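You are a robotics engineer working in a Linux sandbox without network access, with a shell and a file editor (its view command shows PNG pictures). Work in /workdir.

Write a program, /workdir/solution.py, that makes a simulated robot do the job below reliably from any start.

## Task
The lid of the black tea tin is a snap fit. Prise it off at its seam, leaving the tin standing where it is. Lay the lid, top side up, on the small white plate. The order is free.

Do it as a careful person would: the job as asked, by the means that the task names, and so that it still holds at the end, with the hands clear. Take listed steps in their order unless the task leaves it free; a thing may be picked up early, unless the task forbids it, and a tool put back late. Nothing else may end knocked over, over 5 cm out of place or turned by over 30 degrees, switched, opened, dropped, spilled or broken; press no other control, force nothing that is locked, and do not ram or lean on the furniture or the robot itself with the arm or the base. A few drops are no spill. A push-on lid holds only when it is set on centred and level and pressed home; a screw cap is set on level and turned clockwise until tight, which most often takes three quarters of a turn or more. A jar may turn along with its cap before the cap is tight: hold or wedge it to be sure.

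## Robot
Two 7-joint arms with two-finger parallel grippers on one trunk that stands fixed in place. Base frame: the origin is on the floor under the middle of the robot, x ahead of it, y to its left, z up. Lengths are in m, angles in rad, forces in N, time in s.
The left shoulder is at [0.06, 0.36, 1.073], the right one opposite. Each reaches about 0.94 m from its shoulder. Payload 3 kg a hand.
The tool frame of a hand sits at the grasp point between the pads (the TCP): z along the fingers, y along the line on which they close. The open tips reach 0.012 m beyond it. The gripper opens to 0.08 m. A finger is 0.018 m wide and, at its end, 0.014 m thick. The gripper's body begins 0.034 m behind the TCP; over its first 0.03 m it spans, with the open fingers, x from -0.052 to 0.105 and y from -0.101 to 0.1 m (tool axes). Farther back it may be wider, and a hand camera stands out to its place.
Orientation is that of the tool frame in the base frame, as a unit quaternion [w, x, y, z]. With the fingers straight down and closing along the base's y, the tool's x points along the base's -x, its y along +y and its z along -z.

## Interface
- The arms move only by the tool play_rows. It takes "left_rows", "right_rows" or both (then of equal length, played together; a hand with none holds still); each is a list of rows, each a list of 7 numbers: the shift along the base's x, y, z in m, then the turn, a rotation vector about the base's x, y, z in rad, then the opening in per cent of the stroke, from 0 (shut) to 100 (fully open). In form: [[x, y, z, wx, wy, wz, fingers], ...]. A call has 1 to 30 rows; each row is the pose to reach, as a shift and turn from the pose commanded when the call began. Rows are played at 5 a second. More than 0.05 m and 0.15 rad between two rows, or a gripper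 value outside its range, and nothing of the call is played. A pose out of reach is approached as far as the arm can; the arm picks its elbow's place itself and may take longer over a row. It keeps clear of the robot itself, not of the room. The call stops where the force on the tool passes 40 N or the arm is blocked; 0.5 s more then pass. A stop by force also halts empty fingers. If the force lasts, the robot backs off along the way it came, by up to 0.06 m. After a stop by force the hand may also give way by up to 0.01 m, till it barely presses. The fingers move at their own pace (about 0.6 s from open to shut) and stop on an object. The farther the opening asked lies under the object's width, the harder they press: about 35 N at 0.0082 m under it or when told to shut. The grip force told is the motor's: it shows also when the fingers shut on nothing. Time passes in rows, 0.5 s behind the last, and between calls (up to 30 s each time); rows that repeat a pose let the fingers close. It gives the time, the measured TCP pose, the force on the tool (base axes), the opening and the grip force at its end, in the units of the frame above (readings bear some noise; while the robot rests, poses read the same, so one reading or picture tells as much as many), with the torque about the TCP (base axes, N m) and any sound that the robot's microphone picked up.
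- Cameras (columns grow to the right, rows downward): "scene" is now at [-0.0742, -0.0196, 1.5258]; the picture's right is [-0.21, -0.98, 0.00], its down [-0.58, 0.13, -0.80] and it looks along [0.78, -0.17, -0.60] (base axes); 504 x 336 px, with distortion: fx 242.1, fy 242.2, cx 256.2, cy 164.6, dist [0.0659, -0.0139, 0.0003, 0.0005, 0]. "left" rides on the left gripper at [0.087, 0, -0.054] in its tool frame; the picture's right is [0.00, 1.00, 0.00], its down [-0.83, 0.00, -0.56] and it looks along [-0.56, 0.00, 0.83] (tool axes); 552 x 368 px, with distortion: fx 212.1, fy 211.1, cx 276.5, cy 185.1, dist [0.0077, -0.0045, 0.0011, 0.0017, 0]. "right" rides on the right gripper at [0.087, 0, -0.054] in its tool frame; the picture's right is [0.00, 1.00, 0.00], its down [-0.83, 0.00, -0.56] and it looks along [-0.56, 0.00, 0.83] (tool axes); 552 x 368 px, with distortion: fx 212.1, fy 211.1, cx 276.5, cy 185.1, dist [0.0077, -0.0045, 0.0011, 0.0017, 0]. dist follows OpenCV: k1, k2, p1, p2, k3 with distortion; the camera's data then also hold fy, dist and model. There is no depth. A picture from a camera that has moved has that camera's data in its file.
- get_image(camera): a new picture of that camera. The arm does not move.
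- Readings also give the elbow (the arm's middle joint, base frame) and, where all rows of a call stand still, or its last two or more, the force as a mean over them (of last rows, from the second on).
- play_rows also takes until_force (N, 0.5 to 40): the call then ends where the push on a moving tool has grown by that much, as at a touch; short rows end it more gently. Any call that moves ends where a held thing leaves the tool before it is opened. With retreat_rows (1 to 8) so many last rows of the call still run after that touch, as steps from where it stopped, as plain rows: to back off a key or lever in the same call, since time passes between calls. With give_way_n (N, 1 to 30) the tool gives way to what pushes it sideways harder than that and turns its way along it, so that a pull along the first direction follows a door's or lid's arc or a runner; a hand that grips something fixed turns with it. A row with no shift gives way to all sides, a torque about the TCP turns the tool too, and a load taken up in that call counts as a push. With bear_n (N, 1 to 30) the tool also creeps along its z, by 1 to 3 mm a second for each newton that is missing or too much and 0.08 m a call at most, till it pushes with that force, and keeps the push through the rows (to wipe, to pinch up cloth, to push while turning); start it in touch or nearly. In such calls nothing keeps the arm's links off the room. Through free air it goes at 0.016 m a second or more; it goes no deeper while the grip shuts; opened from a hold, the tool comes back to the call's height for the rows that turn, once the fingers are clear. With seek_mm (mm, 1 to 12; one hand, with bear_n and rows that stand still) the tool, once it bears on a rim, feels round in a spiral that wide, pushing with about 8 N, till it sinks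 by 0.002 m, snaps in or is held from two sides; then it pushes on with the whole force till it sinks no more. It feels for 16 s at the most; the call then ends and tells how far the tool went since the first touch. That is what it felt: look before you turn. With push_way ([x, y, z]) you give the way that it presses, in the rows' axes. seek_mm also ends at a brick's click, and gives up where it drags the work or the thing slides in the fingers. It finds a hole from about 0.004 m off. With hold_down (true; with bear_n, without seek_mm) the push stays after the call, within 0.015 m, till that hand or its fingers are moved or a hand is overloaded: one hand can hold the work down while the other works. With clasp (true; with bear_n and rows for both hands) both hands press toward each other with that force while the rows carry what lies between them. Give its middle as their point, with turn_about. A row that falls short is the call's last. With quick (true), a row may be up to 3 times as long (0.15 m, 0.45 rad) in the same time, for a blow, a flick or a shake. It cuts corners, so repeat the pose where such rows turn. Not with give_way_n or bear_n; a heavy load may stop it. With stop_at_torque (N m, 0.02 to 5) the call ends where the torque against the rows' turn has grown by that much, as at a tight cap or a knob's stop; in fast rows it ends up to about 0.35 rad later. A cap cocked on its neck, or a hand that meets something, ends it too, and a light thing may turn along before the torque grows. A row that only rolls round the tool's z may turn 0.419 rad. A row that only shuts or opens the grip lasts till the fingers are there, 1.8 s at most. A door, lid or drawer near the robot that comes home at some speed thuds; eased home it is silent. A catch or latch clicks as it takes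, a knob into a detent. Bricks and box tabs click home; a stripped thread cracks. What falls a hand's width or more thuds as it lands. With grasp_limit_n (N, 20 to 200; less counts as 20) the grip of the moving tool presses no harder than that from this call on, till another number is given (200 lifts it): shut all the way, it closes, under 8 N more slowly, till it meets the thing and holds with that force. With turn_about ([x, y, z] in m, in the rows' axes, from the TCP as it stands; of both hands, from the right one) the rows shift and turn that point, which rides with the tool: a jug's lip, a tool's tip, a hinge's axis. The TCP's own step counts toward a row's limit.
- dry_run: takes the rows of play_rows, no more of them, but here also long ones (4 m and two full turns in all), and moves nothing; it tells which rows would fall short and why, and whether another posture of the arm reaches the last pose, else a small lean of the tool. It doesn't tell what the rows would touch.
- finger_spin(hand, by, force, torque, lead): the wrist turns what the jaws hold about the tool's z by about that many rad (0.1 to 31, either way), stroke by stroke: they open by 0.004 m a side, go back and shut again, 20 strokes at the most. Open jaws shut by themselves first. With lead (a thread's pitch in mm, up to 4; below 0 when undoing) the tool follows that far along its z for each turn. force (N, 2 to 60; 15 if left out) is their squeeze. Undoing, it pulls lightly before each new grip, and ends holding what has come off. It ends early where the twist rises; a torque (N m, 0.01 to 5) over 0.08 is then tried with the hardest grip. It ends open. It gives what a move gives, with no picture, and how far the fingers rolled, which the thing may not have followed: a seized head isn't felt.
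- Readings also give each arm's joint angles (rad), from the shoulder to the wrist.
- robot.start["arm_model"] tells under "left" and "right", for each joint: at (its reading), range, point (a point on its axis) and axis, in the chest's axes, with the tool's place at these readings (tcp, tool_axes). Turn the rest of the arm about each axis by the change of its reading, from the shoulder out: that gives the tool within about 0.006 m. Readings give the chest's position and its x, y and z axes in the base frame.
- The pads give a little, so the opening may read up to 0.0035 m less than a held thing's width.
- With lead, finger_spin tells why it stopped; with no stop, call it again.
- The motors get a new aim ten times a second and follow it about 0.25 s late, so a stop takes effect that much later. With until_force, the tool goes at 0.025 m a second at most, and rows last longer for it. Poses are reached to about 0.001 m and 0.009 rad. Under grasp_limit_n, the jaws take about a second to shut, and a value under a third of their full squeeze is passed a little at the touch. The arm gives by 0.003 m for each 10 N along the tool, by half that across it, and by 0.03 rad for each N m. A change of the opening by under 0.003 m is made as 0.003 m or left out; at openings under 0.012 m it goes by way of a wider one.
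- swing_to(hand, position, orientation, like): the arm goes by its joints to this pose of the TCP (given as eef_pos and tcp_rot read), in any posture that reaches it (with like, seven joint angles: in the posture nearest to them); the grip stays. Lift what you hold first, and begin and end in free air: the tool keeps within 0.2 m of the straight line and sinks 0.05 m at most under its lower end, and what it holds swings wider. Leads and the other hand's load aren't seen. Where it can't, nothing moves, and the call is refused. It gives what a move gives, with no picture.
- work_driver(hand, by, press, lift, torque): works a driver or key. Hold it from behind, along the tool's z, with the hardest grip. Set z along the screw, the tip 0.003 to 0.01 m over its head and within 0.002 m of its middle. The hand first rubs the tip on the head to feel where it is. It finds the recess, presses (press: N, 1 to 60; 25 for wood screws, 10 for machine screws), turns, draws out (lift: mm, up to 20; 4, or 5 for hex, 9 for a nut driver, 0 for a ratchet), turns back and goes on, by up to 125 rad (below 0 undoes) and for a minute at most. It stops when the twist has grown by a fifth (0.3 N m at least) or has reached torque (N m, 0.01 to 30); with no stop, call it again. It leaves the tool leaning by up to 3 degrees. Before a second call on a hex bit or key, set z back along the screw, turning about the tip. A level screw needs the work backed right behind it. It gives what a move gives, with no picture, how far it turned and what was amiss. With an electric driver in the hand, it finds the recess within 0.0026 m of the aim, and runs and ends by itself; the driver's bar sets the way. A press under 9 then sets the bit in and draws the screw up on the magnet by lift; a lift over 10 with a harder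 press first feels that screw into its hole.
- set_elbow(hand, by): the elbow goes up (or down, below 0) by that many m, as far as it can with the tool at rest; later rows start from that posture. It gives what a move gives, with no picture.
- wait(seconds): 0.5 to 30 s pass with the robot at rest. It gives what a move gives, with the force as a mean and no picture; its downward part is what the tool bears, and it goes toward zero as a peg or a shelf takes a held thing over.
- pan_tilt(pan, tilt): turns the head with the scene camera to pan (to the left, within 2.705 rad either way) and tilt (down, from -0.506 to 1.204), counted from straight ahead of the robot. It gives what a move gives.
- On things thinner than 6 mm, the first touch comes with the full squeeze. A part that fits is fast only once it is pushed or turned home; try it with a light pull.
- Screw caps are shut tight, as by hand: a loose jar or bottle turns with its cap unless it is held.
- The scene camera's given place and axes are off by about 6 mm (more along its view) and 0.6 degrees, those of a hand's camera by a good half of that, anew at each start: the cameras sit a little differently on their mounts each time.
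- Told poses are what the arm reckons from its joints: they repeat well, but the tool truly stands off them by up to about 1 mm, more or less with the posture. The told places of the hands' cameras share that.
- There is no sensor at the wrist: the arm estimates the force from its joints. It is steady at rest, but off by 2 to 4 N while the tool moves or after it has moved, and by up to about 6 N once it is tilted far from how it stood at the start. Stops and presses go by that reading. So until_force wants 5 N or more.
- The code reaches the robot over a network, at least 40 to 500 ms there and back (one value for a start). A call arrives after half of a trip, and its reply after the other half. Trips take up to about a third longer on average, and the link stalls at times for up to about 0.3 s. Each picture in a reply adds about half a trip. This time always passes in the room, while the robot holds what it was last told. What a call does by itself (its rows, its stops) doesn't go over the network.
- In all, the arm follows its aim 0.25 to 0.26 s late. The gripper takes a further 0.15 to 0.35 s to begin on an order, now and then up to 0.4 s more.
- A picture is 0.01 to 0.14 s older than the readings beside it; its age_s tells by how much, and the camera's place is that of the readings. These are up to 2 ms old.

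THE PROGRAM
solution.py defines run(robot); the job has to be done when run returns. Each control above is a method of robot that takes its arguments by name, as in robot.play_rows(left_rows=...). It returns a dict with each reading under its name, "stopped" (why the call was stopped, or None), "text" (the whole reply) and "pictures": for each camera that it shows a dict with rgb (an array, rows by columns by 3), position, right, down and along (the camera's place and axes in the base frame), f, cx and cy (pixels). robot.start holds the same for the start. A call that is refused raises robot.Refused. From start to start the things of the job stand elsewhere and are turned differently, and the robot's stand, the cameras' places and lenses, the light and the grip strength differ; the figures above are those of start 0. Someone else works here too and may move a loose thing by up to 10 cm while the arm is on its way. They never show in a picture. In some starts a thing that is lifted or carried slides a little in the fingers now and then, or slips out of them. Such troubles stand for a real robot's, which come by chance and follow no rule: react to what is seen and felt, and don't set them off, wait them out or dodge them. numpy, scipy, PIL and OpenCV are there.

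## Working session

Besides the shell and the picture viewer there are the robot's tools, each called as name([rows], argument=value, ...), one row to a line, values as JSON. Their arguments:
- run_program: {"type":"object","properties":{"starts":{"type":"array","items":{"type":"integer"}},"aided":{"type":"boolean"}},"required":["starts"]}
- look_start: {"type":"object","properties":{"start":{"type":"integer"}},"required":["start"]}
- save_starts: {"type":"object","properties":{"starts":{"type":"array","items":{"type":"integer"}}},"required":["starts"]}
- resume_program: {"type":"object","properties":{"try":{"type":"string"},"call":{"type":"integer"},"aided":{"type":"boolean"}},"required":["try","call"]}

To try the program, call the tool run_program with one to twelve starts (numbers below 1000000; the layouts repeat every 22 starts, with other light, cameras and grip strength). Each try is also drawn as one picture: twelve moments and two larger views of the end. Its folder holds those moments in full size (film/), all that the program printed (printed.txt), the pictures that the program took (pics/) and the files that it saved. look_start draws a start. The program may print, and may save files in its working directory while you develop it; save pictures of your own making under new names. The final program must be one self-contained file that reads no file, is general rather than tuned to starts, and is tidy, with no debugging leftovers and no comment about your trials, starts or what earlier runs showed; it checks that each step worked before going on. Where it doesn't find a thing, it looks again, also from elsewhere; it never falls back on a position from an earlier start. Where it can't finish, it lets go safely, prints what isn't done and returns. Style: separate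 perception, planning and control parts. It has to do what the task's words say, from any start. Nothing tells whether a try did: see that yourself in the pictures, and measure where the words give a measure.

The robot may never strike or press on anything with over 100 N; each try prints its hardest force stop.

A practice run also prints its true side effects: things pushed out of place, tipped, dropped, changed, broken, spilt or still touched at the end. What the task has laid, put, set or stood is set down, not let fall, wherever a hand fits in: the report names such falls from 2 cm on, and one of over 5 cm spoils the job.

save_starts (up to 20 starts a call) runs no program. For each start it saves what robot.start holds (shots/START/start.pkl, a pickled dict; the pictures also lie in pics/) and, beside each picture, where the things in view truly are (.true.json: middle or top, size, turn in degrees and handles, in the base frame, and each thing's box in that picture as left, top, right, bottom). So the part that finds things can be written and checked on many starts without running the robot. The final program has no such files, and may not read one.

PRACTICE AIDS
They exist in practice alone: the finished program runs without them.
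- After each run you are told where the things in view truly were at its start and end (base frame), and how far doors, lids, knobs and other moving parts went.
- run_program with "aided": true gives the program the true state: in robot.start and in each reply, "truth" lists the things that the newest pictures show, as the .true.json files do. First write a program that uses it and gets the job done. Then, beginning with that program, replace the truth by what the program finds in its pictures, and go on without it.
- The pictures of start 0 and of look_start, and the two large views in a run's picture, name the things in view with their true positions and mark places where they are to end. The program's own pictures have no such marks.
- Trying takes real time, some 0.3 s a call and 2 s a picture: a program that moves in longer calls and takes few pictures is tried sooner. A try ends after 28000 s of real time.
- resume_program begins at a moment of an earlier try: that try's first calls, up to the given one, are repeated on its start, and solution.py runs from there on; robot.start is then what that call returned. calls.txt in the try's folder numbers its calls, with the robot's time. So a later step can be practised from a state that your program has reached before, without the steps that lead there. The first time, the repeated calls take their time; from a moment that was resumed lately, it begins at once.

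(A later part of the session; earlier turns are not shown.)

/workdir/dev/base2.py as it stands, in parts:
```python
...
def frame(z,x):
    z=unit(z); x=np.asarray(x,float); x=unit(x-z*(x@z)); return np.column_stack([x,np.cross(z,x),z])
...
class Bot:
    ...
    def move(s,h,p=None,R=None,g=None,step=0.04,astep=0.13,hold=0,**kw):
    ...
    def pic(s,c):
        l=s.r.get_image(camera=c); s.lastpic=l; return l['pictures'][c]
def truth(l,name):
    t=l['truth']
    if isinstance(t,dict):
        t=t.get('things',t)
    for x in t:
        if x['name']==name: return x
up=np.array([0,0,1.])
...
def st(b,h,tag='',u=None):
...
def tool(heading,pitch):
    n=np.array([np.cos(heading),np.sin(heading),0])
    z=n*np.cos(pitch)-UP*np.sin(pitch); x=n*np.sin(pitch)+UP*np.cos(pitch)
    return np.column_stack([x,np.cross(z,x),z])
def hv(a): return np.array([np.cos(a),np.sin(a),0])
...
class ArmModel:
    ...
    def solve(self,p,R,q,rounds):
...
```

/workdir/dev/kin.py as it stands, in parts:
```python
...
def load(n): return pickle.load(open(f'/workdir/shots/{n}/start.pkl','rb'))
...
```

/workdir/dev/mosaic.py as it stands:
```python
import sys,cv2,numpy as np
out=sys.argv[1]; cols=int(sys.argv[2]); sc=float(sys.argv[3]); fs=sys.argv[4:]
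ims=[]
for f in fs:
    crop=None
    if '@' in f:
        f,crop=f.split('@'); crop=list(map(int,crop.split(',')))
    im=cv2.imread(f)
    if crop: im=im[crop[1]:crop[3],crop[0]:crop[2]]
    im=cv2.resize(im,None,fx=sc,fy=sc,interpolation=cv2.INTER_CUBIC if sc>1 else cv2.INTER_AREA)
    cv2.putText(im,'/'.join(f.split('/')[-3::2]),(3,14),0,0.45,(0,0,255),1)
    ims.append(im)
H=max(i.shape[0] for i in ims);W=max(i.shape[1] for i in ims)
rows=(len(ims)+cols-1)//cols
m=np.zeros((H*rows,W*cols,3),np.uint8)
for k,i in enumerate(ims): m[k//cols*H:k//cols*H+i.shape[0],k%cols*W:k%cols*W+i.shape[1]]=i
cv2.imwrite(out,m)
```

resume_program(try="025_start4", call=40, aided=true)

```text
start 4: the program ran to its end; ended at 86 s after 21 calls; force stops 0; side effects: tea tin/cap is still touched; picture: runs/026_start4/film.png
truly, at the start (base frame, m): tea tin middle [0.644, -0.127, 0.946], turned 33.0 degrees; lid middle [0.644, -0.127, 0.997], turned 33.0 degrees; side plate middle [0.823, 0.273, 0.9], turned 82.0 degrees; gas range oven dial middle [0.555, 0.447, 0.803], turned to 0.0 degrees (shut 0.0, open 260.0); table spoon middle [0.802, -0.192, 0.895], turned -90.0 degrees
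truly, at the end (base frame, m): tea tin middle [0.644, -0.127, 0.947], turned 32.0 degrees; lid middle [0.644, -0.127, 1.0], turned 32.0 degrees; side plate middle [0.823, 0.273, 0.9], turned 82.0 degrees; table spoon middle [0.802, -0.192, 0.895], turned -90.0 degrees; pot cabinet drawer middle [0.762, -0.118, 0.762], slid to 0.0 (shut 0.0, open 0.39)
truly, parts that move: gas range oven dial turns from 0 (shut) to 260 (open) degrees: 0 at the start, 0 to 0 on the way, 0 at the end; pot cabinet drawer slides from 0 (shut) to 390 (open) mm: 0 at the start, 0 to 0 on the way, 0 at the end
1.5113054290535208 [-0.4085  0.9021  1.354   1.7143 -1.0943  0.5383 -2.8953]
hover z1.0309 e(0.2 0.2 -0.3) w0.001 F(0.4 0.9 -1.0) T(-0.07 0.16 0.02) o80.2 g0 | 644 -127 946 y32 t0 | 645 -127 998 y32 t0
3 z1.0224 e(-0.1 0.5 0.2) w0.001 F(0.3 -0.2 -1.3) T(0.14 -0.03 0.16) o80.2 g0 | 644 -127 946 y32 t0 | 644 -126 998 y32 t0
dn z1.0214 e(0.1 0.4 0.2) w0.001 F(0.2 0.3 -1.3) T(0.10 -0.13 0.16) o80.2 g0 | 644 -127 946 y32 t0 | 644 -126 998 y32 t0
        lid [0.989, 1.007]
dn z1.0204 e(0.1 0.6 0.2) w0.001 F(1.4 0.0 -1.1) T(0.17 -0.01 0.15) o80.2 g0 | 644 -127 946 y32 t0 | 644 -126 998 y32 t0
        lid [0.989, 1.007]
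dn z1.0195 e(0.0 0.7 0.3) w0.002 F(1.6 -0.3 -0.5) T(0.18 0.05 0.21) o80.2 g0 | 644 -127 946 y32 t0 | 644 -126 998 y32 t0
        lid [0.989, 1.007]
dn z1.0186 e(-0.3 0.0 0.4) w0.001 F(1.6 -1.1 0.9) T(0.17 0.08 0.18) o80.2 g0 | 644 -127 946 y32 t0 | 644 -126 1000 y33 t4
        lid [0.987, 1.012]
dn z1.0182 e(-0.4 -0.0 1.0) w0.000 F(1.9 -0.7 3.3) T(0.11 0.06 0.19) o80.2 g0 | 644 -127 946 y32 t0 | 644 -126 1000 y32 t4
        lid [0.987, 1.013]
dn z1.0181 e(-0.5 -0.1 1.9) w0.000 F(1.8 -0.8 3.3) T(0.11 0.08 0.18) o80.2 g0 | 644 -127 946 y32 t0 | 644 -127 1000 y32 t4
        lid [0.987, 1.013]
dn z1.0174 e(-0.2 -0.0 2.2) w-0.001 F(0.8 -1.4 3.8) T(0.03 0.05 0.06) o80.2 g0 | 644 -127 946 y32 t0 | 644 -127 1000 y32 t4
        lid [0.987, 1.012]
dn z1.0173 e(-0.2 -0.1 3.1) w-0.002 F(1.6 -0.1 5.2) T(0.01 0.03 0.08) o80.2 g0 | 644 -127 946 y32 t0 | 644 -127 1000 y32 t4
        lid [0.987, 1.012]
dn z1.0171 e(-0.2 -0.1 3.9) w-0.002 F(1.7 0.1 6.7) T(-0.03 0.02 0.10) o80.2 g0 | 644 -127 947 y32 t0 | 644 -127 999 y32 t4
        lid [0.988, 1.011]
dn z1.0170 e(-0.4 -0.1 4.8) w-0.005 F(1.7 0.3 8.8) T(-0.11 0.03 0.10) o80.2 g0 | 644 -127 947 y32 t0 | 644 -127 999 y32 t4
        lid [0.988, 1.011]
dn z1.0169 e(-0.2 0.1 5.7) w-0.004 F(0.3 -0.9 10.7) T(-0.20 0.04 0.05) o80.2 g0 | 644 -127 946 y32 t0 | 644 -127 1000 y32 t4
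        lid [0.988, 1.011]
dn z1.0168 e(-0.3 -0.3 6.6) w-0.005 F(1.6 0.4 13.0) T(-0.29 0.06 0.14) o80.2 g0 | 644 -127 947 y32 t0 | 644 -127 1000 y32 t4
        lid [0.988, 1.011]
```

```bash
cd /workdir; ls runs/026_start4/pics/*.png; f=$(ls runs/026_start4/pics/*left.png | tail -2); python3 dev/mosaic.py /tmp/m.png 2 1.5 $f; python3 - <<'EOF'
from PIL import Image
a=Image.open('/tmp/m.png'); b=Image.open('/workdir/runs/026_start4/film.png'); print(a.size,b.size)
b=b.crop((0,600,1280,1000))
c=Image.new('RGB',(max(a.width,b.width),a.height+b.height)); c.paste(a,(0,0)); c.paste(b,(0,a.height)); c.save('/tmp/m.png')
EOF
```

```text
runs/026_start4/pics/060_left.png
runs/026_start4/pics/062_left.png
(1656, 552) (1280, 1000)
```

View /tmp/m.png

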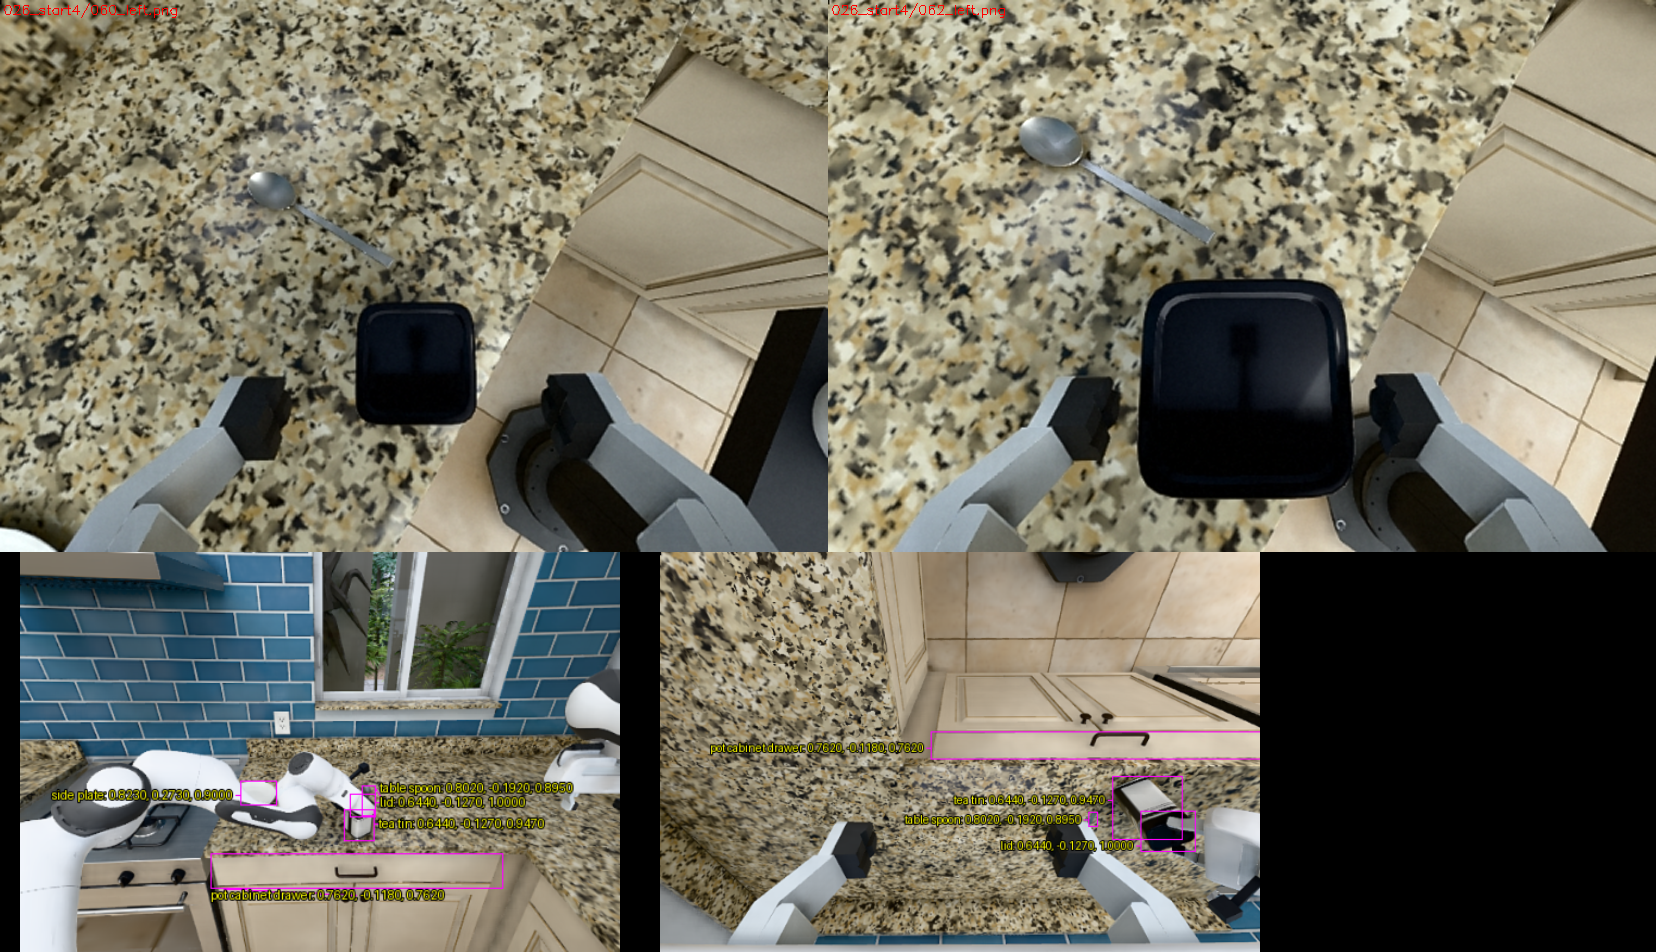

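```bash
cd /workdir; sed -n '44,55p' runs/026_start4/calls.txt | tr '\n' ';'; cat > dev/e21.py <<'EOF'
def lid(b):
    t=truth(b.last,'lid'); print('        lid',t and t['foot_top_z'])
def run(robot):
    b=Bot(robot); h='left'; hd=np.radians(302); n=hv(hd); b.g[h]=100
    p0=b.p[h].copy(); print(p0)
    b.move(h,g=0,hold=5); st(b,h,'shut',n); lid(b); b.pic(h)
    b.move(h,p0+up*0.03,step=0.004,hold=1); st(b,h,'lift',n); lid(b); b.pic(h)
    P=np.radians(45); hd2=np.radians(-15); R=tool(hd2,P)
    g=np.array([0.823,0.273,0.95])-hv(hd2)*0.008
    b.move(h,[g[0],g[1],1.05],R,step=0.025,astep=0.08); st(b,h,'over',n); lid(b); b.pic(h); print(b.last[h+'_joint angles'])
    b.move(h,g,step=0.02,hold=2); st(b,h,'low',n); lid(b); b.pic(h)
    b.move(h,g-up*0.04,step=0.0015,until_force=5); st(b,h,'touch',n); lid(b); print(b.last['text'][-300:])
    b.move(h,g=100,hold=4); st(b,h,'open',n); lid(b)
    b.move(h,b.p[h]+up*0.02,step=0.005); b.move(h,b.p[h]+up*0.10); st(b,h,'away',n); lid(b); b.pic(h); b.pic('scene')
EOF
cat dev/base2.py dev/e21.py > solution.py
```

```text
44 63.3 s swing_to;45 68.1 s swing_to;46 68.5 s get_image;47 70.4 s play_rows;48 70.6 s get_image;49 72.3 s play_rows;50 73.4 s play_rows;51 74.6 s play_rows;52 75.7 s play_rows;53 76.9 s play_rows;54 78.0 s play_rows;55 79.2 s play_rows;
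```

resume_program(try="026_start4", call=52, aided=true)

```text
start 4: the program ran to its end; ended at 98 s after 14 calls; force stops 0; side effects: none; picture: runs/027_start4/film.png
truly, at the start (base frame, m): tea tin middle [0.644, -0.127, 0.946], turned 33.0 degrees; lid middle [0.644, -0.127, 0.997], turned 33.0 degrees; side plate middle [0.823, 0.273, 0.9], turned 82.0 degrees; gas range oven dial middle [0.555, 0.447, 0.803], turned to 0.0 degrees (shut 0.0, open 260.0); table spoon middle [0.802, -0.192, 0.895], turned -90.0 degrees
truly, at the end (base frame, m): tea tin middle [0.644, -0.127, 0.946], turned 32.0 degrees; lid middle [0.824, 0.273, 0.905], turned 75.0 degrees; side plate middle [0.823, 0.273, 0.9], turned 82.0 degrees; gas range oven dial middle [0.555, 0.447, 0.803], turned to 0.0 degrees (shut 0.0, open 260.0)
truly, parts that move: gas range oven dial turns from 0 (shut) to 260 (open) degrees: 0 at the start, 0 to 0 on the way, 0 at the end; pot cabinet drawer slides from 0 (shut) to 390 (open) mm: 0 at the start, 0 to 0 on the way, 0 at the end; gas range front right knob turns from 0 (shut) to 160 (open) degrees: 0 at the start, 0 to 0 on the way, 0 at the end
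[ 0.6408 -0.1194  1.019 ]
shut z1.0191 e(-0.1 0.1 0.1) w0.001 F(0.3 0.4 -0.5) T(0.10 0.12 0.04) o78.7 g27 | 644 -127 946 y32 t0 | 644 -126 999 y32 t2
        lid [0.988, 1.01]
lift z1.0487 e(0.3 -0.1 -0.3) w0.000 F(-0.0 -0.4 -1.4) T(0.18 0.04 -0.05) o78.7 g27 | 644 -127 946 y32 t0 | 645 -127 1029 y32 t2
        lid [1.018, 1.039]
over z1.0502 e(0.1 0.4 0.2) w-0.000 F(3.3 -1.0 -2.0) T(0.20 0.31 0.41) o76.8 g27 | 644 -127 946 y32 t0 | 824 273 1026 y75 t4
        lid [1.014, 1.039]
[-0.789, 0.747, 1.004, 1.737, -1.164, 0.326, -2.567]
low z0.9494 e(0.5 -0.3 -0.6) w0.000 F(1.1 0.1 -0.7) T(0.12 0.19 0.23) o76.8 g26 | 644 -127 946 y32 t0 | 824 272 926 y75 t4
        lid [0.914, 0.938]
touch z0.9282 e(0.0 0.0 0.0) w0.000 F(2.2 0.3 -0.2) T(0.04 0.18 0.11) o76.8 g27 | 644 -127 946 y32 t0 | 824 272 905 y75 t0 stopped in row 18 (left hand):
        lid [0.896, 0.914]
]
chest position: [0.0003, 0.0001, 1.0729]
chest axes: [[1.0, 0.0, 0.0], [0.0, 1.0, 0.0], [0.0, 0.0, 1.0]]
head pan, tilt: [-0.023, 0.463]
stopped in row 18 (left hand): the force on the tool changed by as much as was asked; the commanded pose now lies on the row's line, as far along as the tool got
open z0.9282 e(-0.0 0.1 0.0) w-0.001 F(2.0 0.0 -0.6) T(0.04 0.18 0.10) o80.2 g0 | 644 -127 946 y32 t0 | 824 273 905 y75 t0
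        lid [0.896, 0.914]
away z1.0477 e(-0.0 -0.2 -0.5) w-0.000 F(2.7 1.7 -0.7) T(-0.06 0.21 0.11) o80.2 g0 | 644 -127 946 y32 t0 | 824 273 905 y75 t0
        lid [0.896, 0.914]
```

```bash
cd /workdir; python3 dev/mosaic.py /tmp/m.png 2 3 $(for n in 0 1 2 3 5 8 11 14; do echo shots/$n/pics/000_right.png@130,230,430,330; done); python3 - <<'EOF'
import pickle
for n in (0,1,2,3,5,8,11,14):
    p=pickle.load(open(f'/workdir/shots/{n}/start.pkl','rb'))['pictures']['right']; print(n,{k:p[k] for k in('f','fy','cx','cy')})
EOF
```

```text
0 {'f': 212.1, 'fy': 211.1, 'cx': 276.5, 'cy': 185.1}
1 {'f': 212.1, 'fy': 211.1, 'cx': 276.5, 'cy': 185.1}
2 {'f': 212.1, 'fy': 211.1, 'cx': 276.5, 'cy': 185.1}
3 {'f': 212.1, 'fy': 211.1, 'cx': 276.5, 'cy': 185.1}
5 {'f': 212.1, 'fy': 211.1, 'cx': 276.5, 'cy': 185.1}
8 {'f': 212.1, 'fy': 211.1, 'cx': 276.5, 'cy': 185.1}
11 {'f': 212.1, 'fy': 211.1, 'cx': 276.5, 'cy': 185.1}
14 {'f': 212.1, 'fy': 211.1, 'cx': 276.5, 'cy': 185.1}
```

View /tmp/m.png

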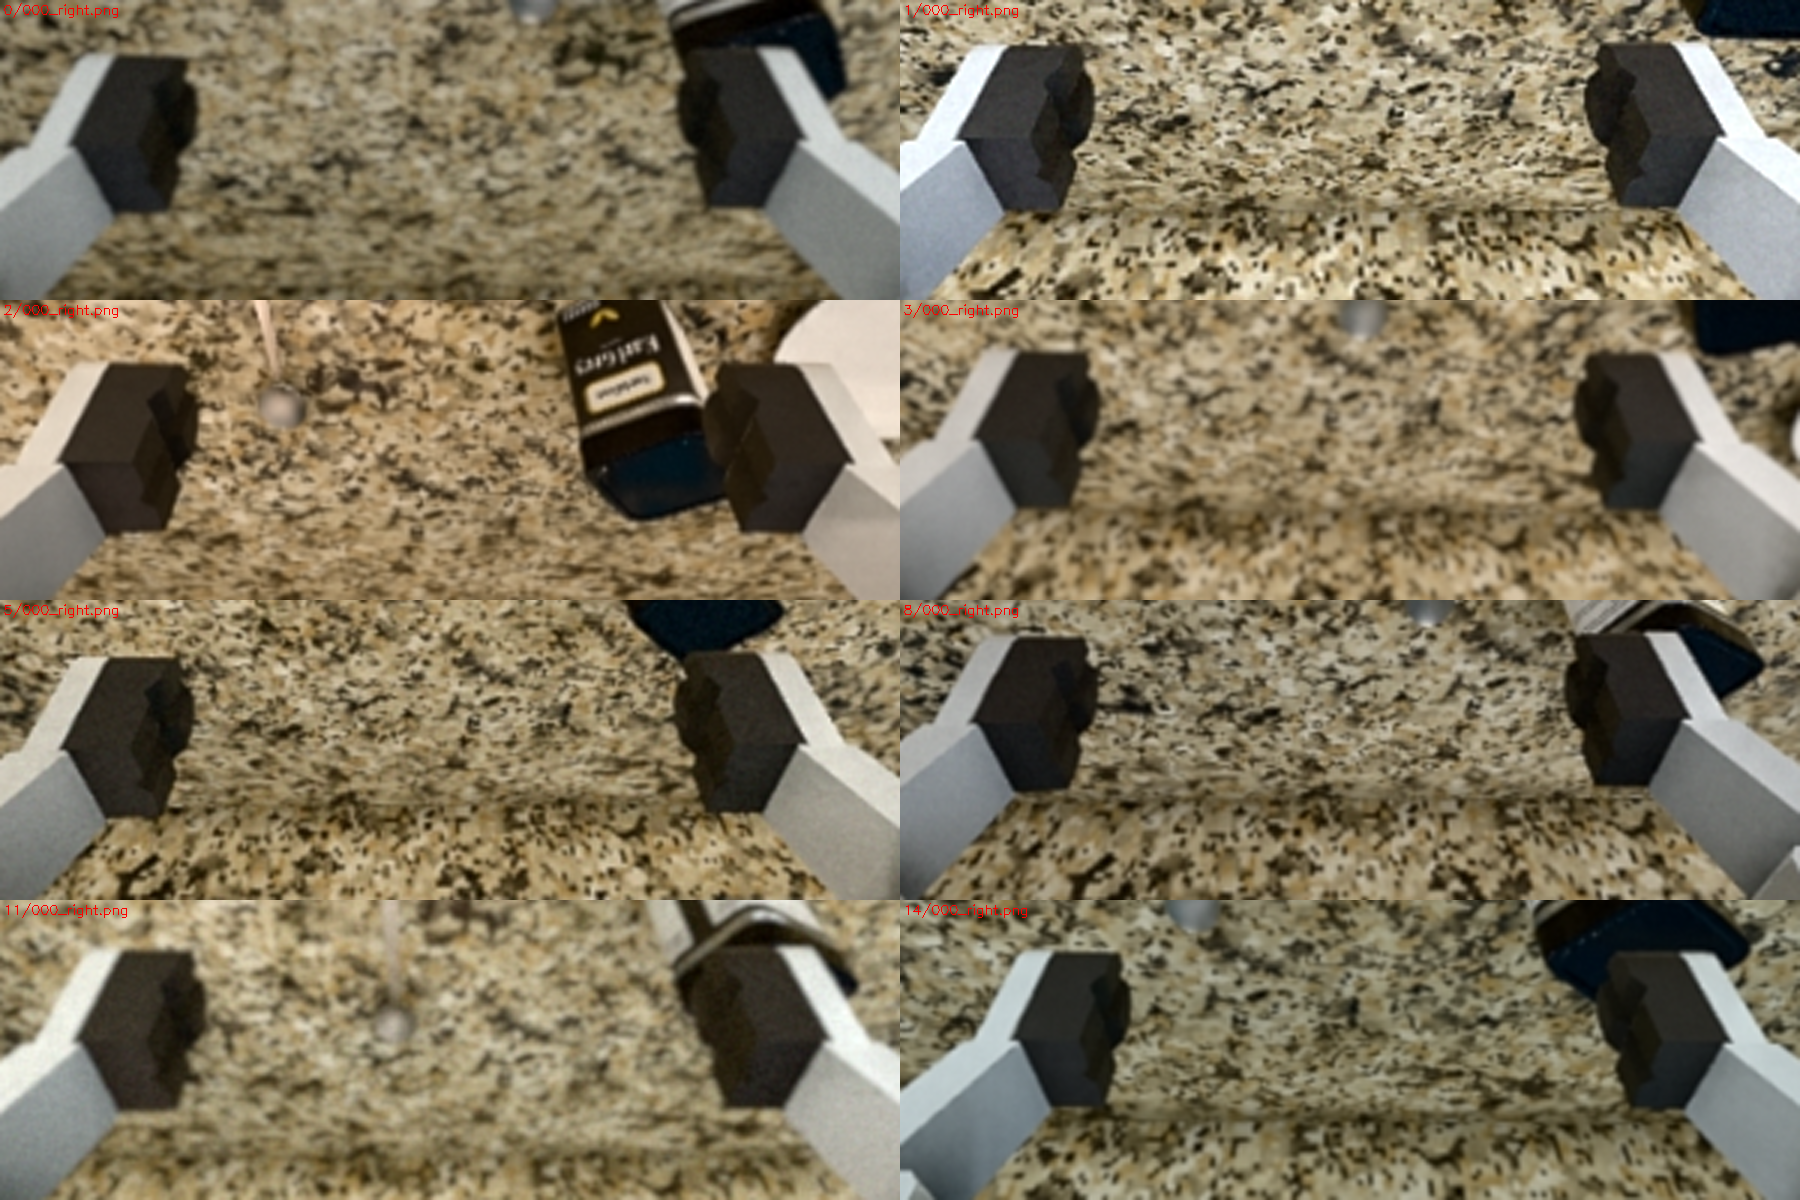

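```bash
cd /workdir; cat shots/1/pics/000_right.json; echo; cat > /tmp/t.py <<'EOF'
import sys; sys.path.insert(0,'/workdir/dev')
from kin import load
import numpy as np, cv2
from scipy.ndimage import map_coordinates, gaussian_filter
from scipy.spatial.transform import Rotation
np.set_printoptions(precision=4,suppress=True,linewidth=160)
def proj(p,X):
    c=(X-p['position'])@np.array([p['right'],p['down'],p['along']]).T
    return cv2.projectPoints(c,np.zeros(3),np.zeros(3),np.array([[p['f'],0,p['cx']],[0,p['fy'],p['cy']],[0,0,1]]),np.array(p['dist'],float))[0][:,0]
res=[];sl=[]
for n in range(24):
    s=load(n)
    for h in('left','right'):
        p=s['pictures'][h]; q=s[h+'_tcp_rot']; R=Rotation.from_quat([*q[1:],q[0]]).as_matrix(); t=np.array(s[h+'_eef_pos'])
        g=gaussian_filter(np.sqrt(p['rgb'].mean(2)),0.8)
        row=[]
        for sg in(-1,1):
            k=np.linspace(0.15,0.85,12)[:,None]; c=np.array([0.00875,sg*0.0515,-0.004])
            segs=[proj(p,t+(c+k*d)@R.T) for d in(np.array([0,0,0.016]),np.array([-0.0175,-sg*0.001,0]))]
            du,dv=np.meshgrid(np.arange(-14,14,0.25),np.arange(-14,14,0.25)); sc=0
            for S in segs:
                U=S[:,0,None,None]+du; V=S[:,1,None,None]+dv
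                sc=sc+(map_coordinates(g,[V,U+sg],order=1)-map_coordinates(g,[V,U-sg],order=1)).mean(0)
            i=sc.argmax(); row+=[du.flat[i],dv.flat[i],sc.flat[i]]
            r=[]
            for S in segs:
                o=np.arange(-3,3,0.05)
                U=S[:,0,None]+du.flat[i]+o; V=S[:,1,None]+dv.flat[i]+0*o
                e=o[(map_coordinates(g,[V,U+sg],order=1)-map_coordinates(g,[V,U-sg],order=1)).argmax(1)]
                r.append(np.polyfit(k[:,0],e*sg,1)[0])
            sl.append(r)
        res.append(row)
res=np.array(res); print(res[:8]); print(res.mean(0),res.std(0),res.min(0),res.max(0)); print(np.median(sl,0),np.std(sl,0))
print({k:v for k,v in p.items() if k!='rgb'})
EOF
python3 /tmp/t.py
```

```text
{"position": [0.5246, -0.249, 1.2201], "right": [-0.0002, 1.0, 0.0014], "down": [0.8272, -0.0007, 0.5618], "along": [0.5618, 0.0012, -0.8272], "f": 212.1, "cx": 276.5, "cy": 185.1, "fy": 211.1, "dist": [0.0077, -0.0045, 0.0011, 0.0017, 0], "model": "radial", "age_s": 0.099}
[[  4.75     0.25     7.4503  -6.       1.       7.651 ]
 [  6.      -0.25     6.9566  -6.75    -2.       6.6518]
 [ 13.5      2.75     9.3379   2.75     2.5      9.7396]
 [ -0.25    -2.       8.7835  -5.      -2.75     9.1318]
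 [  5.      -6.       6.7549   7.      -6.       7.358 ]
 [  0.       5.5      8.0055   3.       5.25     8.7809]
 [ -7.25    -0.5      7.9444  -5.5     -0.25     7.9828]
 [  4.75    -3.       7.225  -10.75    -2.75     7.1431]]
[ 4.5208 -0.8594  7.8457 -5.4062 -1.2448  7.9302] [6.2965 6.3598 1.4128 5.6221 6.1172 1.2744] [ -9.75   -13.25     3.4284 -14.     -12.25     4.1569] [13.75   13.75   10.013   7.     13.75    9.8957]
[0.2734 2.6607] [1.0076 1.4925]
{'position': array([ 0.418 , -0.1977,  1.1916]), 'right': array([-0.0002,  1.    , -0.0021]), 'down': array([0.8268, 0.0014, 0.5626]), 'along': array([ 0.5626, -0.0017, -0.8268]), 'f': 212.1, 'cx': 276.5, 'cy': 185.1, 'fy': 211.1, 'dist': array([ 0.0077, -0.0045,  0.0011,  0.0017,  0.    ]), 'model': 'radial', 'age_s': 0.024}
```

```bash
cd /workdir; python3 dev/mosaic.py /tmp/m.png 3 1 $(ls runs/027_start4/pics/*.png | tail -6)
```

```text
(no output)
```

View /tmp/m.png

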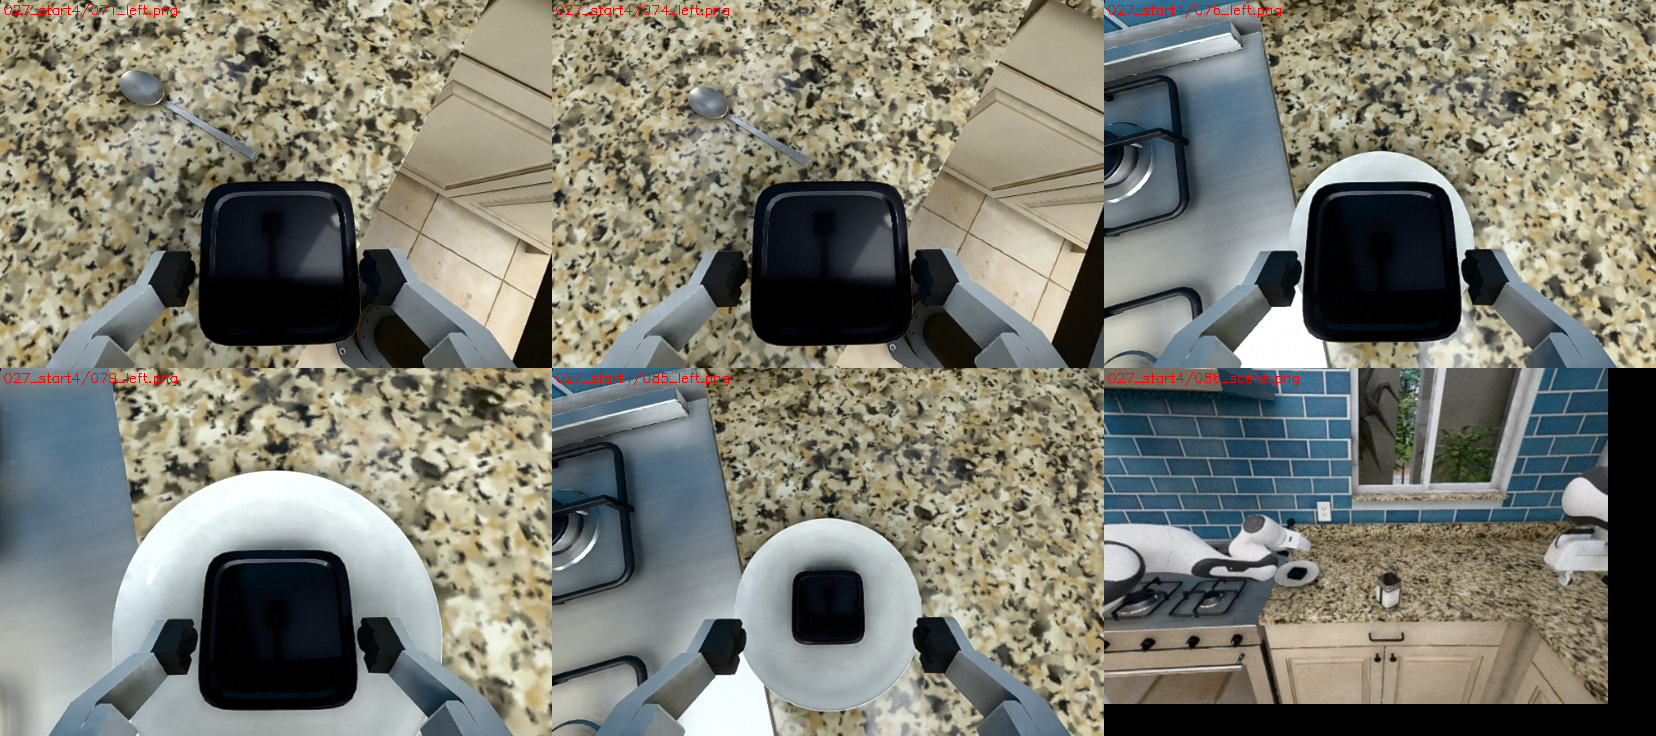

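```bash
cd /workdir; mkdir -p dev/parts; cat > dev/parts/a_head.py <<'EOF'
"""Prise the snap lid off the tea tin and lay it, top side up, on the plate.

One hand grips the tin just under the lid's rim and pitches: its pads hold the
tin down while the fingers' edges lever the rim up. The loose lid is wider than
the jaws open, so it is taken by its slightly narrower top and set down by
touch. Where no one hand reaches both tin and plate, the lid changes hands on
the counter. Lengths are in m, angles in rad, all in the base frame.
"""
from collections import namedtuple

import cv2
import numpy as np
from scipy.ndimage import gaussian_filter, map_coordinates
from scipy.optimize import least_squares
from scipy.spatial.transform import Rotation

# The workplace and the things.
COUNTER = 0.89
WORK_MIDDLE, WORK_HALF = np.array([0.86, -0.03, 0.0]), (0.30, 0.48)
SEAM = COUNTER + 0.098          # underside of the rim of the shut lid
LID_HEIGHT = 0.0184
LID_STEP = 0.003                # height of the lid's narrower top
LID_GRIP = 0.0768               # opening of the jaws on that top
LID_HALF, LID_CORNER = 0.0378, 0.014
BEAD = 0.001                    # a loose lid rests this much higher on the tin
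TIN_GRIP = 0.0733
PLATE_RADIUS, PLATE_RIM, PLATE_WELL = 0.099, COUNTER + 0.019, COUNTER + 0.006

# The gripper, in its tool frame.
TIP, FINGER_HALF = 0.0122, 0.00875
PAD_CORNER = np.array([FINGER_HALF, 0.0094, -0.004])    # y from the pad's face

UP = np.array([0.0, 0.0, 1.0])
SIDES = {"left": 1, "right": -1}

Pose = namedtuple("Pose", "position rotation")
Square = namedtuple("Square", "centre yaw")


class Trouble(Exception):
    """A step cannot be finished."""


def unit(vector):
    return np.asarray(vector, float) / np.linalg.norm(vector)


def flat(point):
    return np.array([point[0], point[1], 0.0])


def bearing(vector):
    return np.arctan2(vector[1], vector[0])


def direction(heading):
    return np.array([np.cos(heading), np.sin(heading), 0.0])


def wrap(angle, period=2 * np.pi):
    return (angle + period / 2) % period - period / 2


def turn(vector):
    return Rotation.from_rotvec(vector).as_matrix()


def tool_pose(reply, side):
    w, x, y, z = reply[side + "_tcp_rot"]
    return Pose(np.array(reply[side + "_eef_pos"], float),
                Rotation.from_quat([x, y, z, w]).as_matrix())

EOF
cat > dev/parts/b_perception.py <<'EOF'

# ---------------------------------------------------------------- perception

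class View:
    """A picture with its camera. `mount` corrects the camera's told place:
    a shift and a turn in the camera's own axes."""

    def __init__(self, picture, mount=np.zeros(6)):
        self.picture = picture
        self.rgb = np.asarray(picture["rgb"], np.float32)
        axes = np.array([picture[k] for k in ("right", "down", "along")], float).T
        self.position = np.array(picture["position"], float) + axes @ mount[:3]
        self.axes = axes @ turn(mount[3:])
        self.free = np.ones(self.rgb.shape[:2], np.float32)

    def project(self, points):
        """Pixels of points; those far outside the lens's field are put off the picture."""
        p = self.picture
        local = (points - self.position) @ self.axes
        depth = np.maximum(local[..., 2], 1e-4)
        x, y = local[..., 0] / depth, local[..., 1] / depth
        outside = x * x + y * y > 3.5
        r2 = np.minimum(x * x + y * y, 3.5)
        k1, k2, p1, p2, k3 = p.get("dist", (0,) * 5)
        gain = 1 + r2 * (k1 + r2 * (k2 + r2 * k3))
        u = x * gain + ~outside * (2 * p1 * x * y + p2 * (r2 + 2 * x * x))
        v = y * gain + ~outside * (2 * p2 * x * y + p1 * (r2 + 2 * y * y))
        pixels = np.stack([p["cx"] + p["f"] * u, p["cy"] + p.get("fy", p["f"]) * v], -1)
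        return np.clip(pixels, -1e4, 1e4)

    def sample(self, image, points):
        """Values of an image at points of the room, and whether these are in view."""
        pixels = self.project(points)
        where = [pixels[..., 1], pixels[..., 0]]
        return (map_coordinates(image, where, order=1),
                map_coordinates(self.free, where, order=1) > 0.99)

    def hide(self, corners):
        """Leave out the pixels that a convex body covers."""
        cv2.fillConvexPoly(self.free, cv2.convexHull(self.project(corners).astype(np.int32)), 0)

    def hide_fingers(self, tool, opening):
        for sign in (-1, 1):
            corners = [(x, sign * (opening / 2 + y), z)
                       for x in (-0.011, 0.011)
                       for y, z in ((-0.001, 0.014), (0.017, 0.014), (-0.001, -0.007),
                                    (0.006, -0.034), (0.034, -0.034))]
            self.hide(tool.position + np.array(corners) @ tool.rotation.T)

    def hide_box(self, centre, yaw, half, bottom, top):
        self.hide(np.array([flat(centre) + np.sqrt(2) * half * direction(yaw + np.pi / 4 * k) + z * UP
                            for k in (1, 3, 5, 7) for z in (bottom, top)]))

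    def pixel_size(self, point):
        return np.linalg.norm(point - self.position) / self.picture["f"]


def calibrate_mount(picture, tool, opening):
    """How a hand camera sits on its mount, from where it sees the corner between
    the dark pad and the white back of each finger."""
    view = View(picture)
    shade = gaussian_filter(np.sqrt(view.rgb.mean(2)), 0.8)
    shifts = np.stack(np.meshgrid(*[np.arange(-26, 26, 0.25)] * 2), -1).reshape(-1, 2)
    along = np.linspace(0.15, 0.8, 8)[:, None]
    corners, seen = [], []
    for sign in (-1, 1):
        corner = (PAD_CORNER + [0, opening / 2, 0]) * [1, sign, 1]
        border = np.vstack([corner + along * [0, 0, 0.016], corner + along * [-0.0175, 0, 0]])
        pixels = view.project(tool.position + border @ tool.rotation.T)
        u, v = (pixels[:, None] + shifts).transpose(2, 0, 1)
        step = (map_coordinates(shade, [v, u + sign], order=1)
                - map_coordinates(shade, [v, u - sign], order=1))
        corners.append(tool.position + tool.rotation @ corner)
        seen.append(view.project(corners[-1]) + shifts[np.sqrt(step.clip(0)).sum(0).argmax()])
    spread = np.repeat([0.003, 0.004], 3)

    def misfit(scaled):
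        error = View(picture, scaled * spread).project(np.array(corners)) - seen
        return np.r_[error.ravel() / 0.3, scaled]

    return least_squares(misfit, np.zeros(6)).x * spread


def plan_view(view, image, middle, half, height, step):
    """An image seen from straight above, at a given height: points, values, visibility."""
    xs, ys = (m + np.arange(-h, h + step / 2, step) for m, h in zip(middle, half))
    points = np.stack(np.meshgrid(xs, ys, [height], indexing="ij"), -1)[:, :, 0]
    return (points, *view.sample(image, points))


def masked_mean(values, visible, kernel, share):
    """Mean under a sliding kernel; NaN where less than `share` of it is in view."""
    kernel = (kernel / kernel.sum()).astype(np.float32)
    total, weight = (cv2.filter2D(a.astype(np.float32), -1, kernel, borderType=cv2.BORDER_CONSTANT)
                     for a in (values * visible, visible))
    return np.where(weight > share, total / np.maximum(weight, share), np.nan)


def kernel_offsets(reach, step):
    ticks = np.arange(-round(reach / step), round(reach / step) + 1) * step
    return np.stack(np.meshgrid(ticks, ticks, indexing="ij"), -1)


def edge_offsets(view, image, points, normals, reach):
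    """Along each normal, how far off the image rises most, and by how much."""
    gap = max(0.0006, view.pixel_size(points.mean(0)))
    offsets = np.linspace(-reach, reach, 61)
    line = points[:, None] + offsets[:, None] * normals[:, None]
    inner, inner_seen = view.sample(image, line - gap * normals[:, None])
    outer, outer_seen = view.sample(image, line + gap * normals[:, None])
    rise = (outer - inner) * (inner_seen & outer_seen).all(1, keepdims=True)
    return offsets[rise.argmax(1)], rise.max(1), (inner_seen & outer_seen).all(1)


def robust_solve(matrix, values, scale):
    """Least squares that disregards values lying well over `scale` off the fit."""
    solution = np.zeros(matrix.shape[1])
    for width in scale * np.array([8, 4, 2, 1, 1, 1]):
        weight = 1 / (1 + ((matrix @ solution - values) / width) ** 2)
        solution = np.linalg.solve((matrix.T * weight ** 2) @ matrix + 1e-6 * np.eye(len(solution)),
                                   (matrix.T * weight ** 2) @ values)
    return solution, np.abs(matrix @ solution - values) < 1.5 * scale


def lid_outline(lid):
    """Points round the top edge of a lid, and their outward normals."""
    straight = LID_HALF - LID_CORNER
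    side = [([LID_HALF, t, 0], [1, 0, 0]) for t in np.linspace(-straight, straight, 17)]
    side += [([straight, straight, 0] + LID_CORNER * direction(a), direction(a))
             for a in np.linspace(0, np.pi / 2, 9)[1:-1]]
    points, normals = (np.vstack([np.array(part) @ turn((lid.yaw + k * np.pi / 2) * UP).T for k in range(4)])
                       for part in zip(*side))
    return lid.centre + points, normals


def spot_lid(view, darkness, middle, half, top):
    """The places where a dark square of the lid's size stands out most, best first."""
    step = 0.003
    points, dark, visible = plan_view(view, darkness, middle, np.add(half, 0.06), top, step)
    offsets = kernel_offsets(0.06, step)
    away = (offsets * (offsets + (middle - view.position)[:2])).sum(-1) > 0
    yaws, scores = np.arange(0, np.pi / 2, np.pi / 18), []
    for yaw in yaws:
        beyond = np.abs(offsets @ turn(yaw * UP)[:2, :2]) - (LID_HALF - LID_CORNER)
        distance = np.linalg.norm(beyond.clip(0), axis=-1) - LID_CORNER
        scores.append(masked_mean(dark, visible, distance < -0.002, 0.6)
                      - masked_mean(dark, visible, (distance > 0.002) & (distance < 0.012) & away, 0.4))
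    scores = np.nan_to_num(np.array(scores), nan=-1)
    scores[:, (np.abs(points - middle)[..., :2] > half).any(-1)] = -1
    found = []
    while scores.max() > 0.5 and len(found) < 3:
        k, i, j = np.unravel_index(scores.argmax(), scores.shape)
        found.append(Square(points[i, j], yaws[k]))
        scores[:, np.linalg.norm(points - points[i, j], axis=-1) < 0.06] = -1
    return found


def fit_lid(view, shade, lid):
    """Fit the lid's outline where it borders on the background. Gives the lid
    and the share of that outline which the picture bears out."""
    pixel = view.pixel_size(lid.centre)
    for reach in (0.006, 0.004, 0.003):
        points, normals = lid_outline(lid)
        offset, rise, seen = edge_offsets(view, shade, points, normals, max(reach, 2 * pixel))
        seen &= ((points - view.position) * normals).sum(1) > -0.002
        used = seen & (rise > 0.1)
        if used.sum() < 20:
            return lid, 0.0
        lever = np.cross(points - lid.centre, normals)[:, 2] / LID_HALF
        matrix = np.column_stack([normals[:, :2], lever, np.ones(len(points))])[used]
        keep_size = [0, 0, 0, 1.0]
        change, agree = robust_solve(np.vstack([matrix, keep_size]), np.r_[offset[used], 0], 0.0003 + 0.5 * pixel)
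        lid = Square(lid.centre + [change[0], change[1], 0], lid.yaw + change[2] / LID_HALF)
    if abs(change[3]) > 0.0025 + pixel:
        return lid, 0.0
    return lid, agree[:-1].sum() / seen.sum()


def find_lid(view, top, middle=WORK_MIDDLE, half=WORK_HALF):
    """The lid with its top at the given height, within `half` of `middle`, or None."""
    red = view.rgb[..., 0]
    red = gaussian_filter(red / np.percentile(red, 65), 0.6)
    darkness = ((0.6 - red) / 0.35).clip(0, 1)
    for guess in spot_lid(view, darkness, flat(middle), half, top):
        lid, share = fit_lid(view, np.sqrt(red.clip(0.1, 0.7)), guess)
        if share > 0.55:
            return lid
    return None


def fit_plate(view, shade, centre):
    """Fit the plate's rim. Gives its centre and the share of the rim that is borne out."""
    normals = np.array([direction(a) for a in np.arange(0, 2 * np.pi, np.pi / 60)])
    pixel = view.pixel_size(centre)
    for reach in (0.02, 0.01, 0.006):
        offset, fall, seen = edge_offsets(view, -shade, centre + PLATE_RADIUS * normals, normals,
                                          max(reach, 2 * pixel))
        used = seen & (fall > 0.08)
        if used.sum() < 25:
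            return centre, 0.0
        matrix = np.column_stack([normals[:, :2], np.ones(len(normals))])[used]
        change, agree = robust_solve(np.vstack([matrix, [0, 0, 2.0]]), np.r_[offset[used], 0], 0.001 + 0.5 * pixel)
        centre = centre + [change[0], change[1], 0]
    if abs(change[2]) > 0.005 + pixel:
        return centre, 0.0
    return centre, agree[:-1].sum() / seen.sum()


def find_plate(view, middle=WORK_MIDDLE, half=WORK_HALF):
    """The centre of the plate, a disc that is whiter than the counter round it, or None."""
    white = view.rgb.min(2)
    white = gaussian_filter(white / np.median(white), 0.6)
    step = 0.005
    points, values, visible = plan_view(view, np.log(white.clip(0.5, 3)), middle, np.add(half, 0.13), PLATE_RIM, step)
    radius = np.linalg.norm(kernel_offsets(0.125, step), axis=-1) - PLATE_RADIUS
    scores = np.nan_to_num(masked_mean(values, visible, (radius > -0.03) & (radius < -0.003), 0.3)
                           - masked_mean(values, visible, (radius > 0.003) & (radius < 0.025), 0.25), nan=-1)
    scores[(np.abs(points - middle)[..., :2] > half).any(-1)] = -1
    best, best_share = None, 0.5
    for _ in range(3):
        if scores.max() < 0.15:
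            break
        guess = points[np.unravel_index(scores.argmax(), scores.shape)]
        scores[np.linalg.norm(points - guess, axis=-1) < 0.05] = -1
        centre, share = fit_plate(view, np.log(white.clip(0.5, 4)), guess)
        if share > best_share:
            best, best_share = centre, share
    return best

EOF
cat dev/parts/a_head.py dev/parts/b_perception.py > dev/percep.py
cat > /tmp/t.py <<'EOF'
import sys,time; sys.path.insert(0,'/workdir/dev')
from kin import load,truth
from percep import *
np.set_printoptions(precision=1,suppress=True,linewidth=160)
M=[]
t0=time.time()
for n in range(24):
    s=load(n); T=truth(n); L=np.array(T['lid']['centre']); P=np.array(T['side plate']['centre']); line='%2d'%n
    for c in('scene','left','right'):
        m=np.zeros(6)
        if c!='scene':
            m=calibrate_mount(s['pictures'][c],tool_pose(s,c),s[c+'_opening']); M.append(m)
        v=View(s['pictures'][c],m)
        if c!='scene': v.hide_fingers(tool_pose(s,c),0.08)
        l=find_lid(v,1.005); p=find_plate(v)
        line+=' | '+('%4.0f %4.0f %3.0f'%(*((l.centre-L)[:2]*1000),np.degrees(wrap(l.yaw-np.radians(T['lid']['yaw']),np.pi/2))) if l else ' '*6+'-'+' '*6)+' ; '+('%4.0f %4.0f'%tuple((p-P)[:2]*1000) if p is not None else '    -    ')
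    print(line)
M=np.array(M)*1000; print(M.mean(0),M.std(0),np.abs(M).max(0),time.time()-t0)
EOF
python3 /tmp/t.py
```

```text
 0 |   17    1  -0 ;   21    5 |   -3    2  -0 ;   -2    0 |       -       ;   -5    0
 1 |  -18    6  -1 ;  -14    0 |   -6    2  -1 ;   -5   -0 |       -       ;   -1    1
 2 |    4    2   1 ;    8    1 |   -3   -2  -0 ;   -1   -2 |  -13   -1   1 ;   -4   -2
 3 |  -10   -3   3 ;  -13   -8 |   -3    4   1 ;   -3   -0 |   -1   -2   0 ;    5    3
 4 |  -16    3  -1 ;  -16   -7 |   -2    1   0 ;   -5   -0 |   -3   -2  -0 ;   -4   -3
 5 |   26  -10   1 ;   22   -4 |   -5    2   0 ;   -2   -1 |  163  445 -40 ;    2    3
 6 |    7   -0  -3 ;    9    0 |   -6    1   0 ;   -3   -2 |   -8   -1   0 ;   -2   -0
 7 |   -6    1  -2 ;   -2    0 |    1   -5  -2 ;    1   -4 |   -5   -3  -0 ;   -3   -4
 8 |   -4   14   0 ;   -2   10 |    3   -4   1 ;    4   -2 |  218  438  -8 ;   -3  -10
 9 |   -2   -2   1 ;   -4   -2 |   -3   -1   0 ;   -5   -3 |   -4   -3   1 ;   -5   -3
10 |    8   -1  -3 ;   16    4 |   -7   10  -1 ;   -4    2 |       -       ;   -1   -1
11 |  -16   11  -2 ;  -15    7 |  328  485  22 ;   -2   -0 |  118  353  30 ;   -2   -3
12 |   14    6   1 ;   19   13 |   -3    3   1 ;   -2    0 |   -3    1   1 ;   -2    1
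13 |    7   -6   3 ;   10   -2 |   -3    2   0 ;   -0   -0 |   -2   -1   1 ;   -1   -2
14 |  -38    2   0 ;  -22   -2 |       -       ;   -1   -1 |   91  299  42 ;   -2   -2
15 |  -14   15   1 ;     -     |       -       ;    1   -6 |   -1   -1  -2 ;   -1    1
16 | -114  501 -32 ;   -3   -4 |       -       ;   -1   -0 |   -6   -0  -0 ;   -0    0
17 |   -0   -3   0 ;     -     |       -       ;    1   -4 |    4    4  -0 ;    4    1
18 |    4   -4   4 ;  106 -103 |  236  529   4 ;   -0    2 |    2   -2  -3 ;    8    2
19 |    0    4  -0 ;    4    5 |  364  592  41 ;   -3   -2 |   -3   -1  -0 ;    2   -1
20 |    2   -5   2 ;    1   -6 |   -5    1   1 ;   -2   -2 |   -1   -0   1 ;    1    1
21 |  -19    4   3 ;  -15    5 |   -0   -3   1 ;    3   -3 |  243  413 -38 ;   -1    1
22 |   25   -5  -1 ;   18    3 |   -3    2  -1 ;   -3   -1 |   -4   -1   0 ;   -3   -0
23 |   23   -4  -3 ;   28   -1 |   -1    1  -0 ;   -1    0 |       -       ;   -2    0
[ 0.1  0.7 -0.6 -0.1  0.4  0.8] [1.8 2.  3.1 0.4 1.3 2.6] [4.5 5.3 7.4 0.9 3.1 6.6] 21.21533989906311
```

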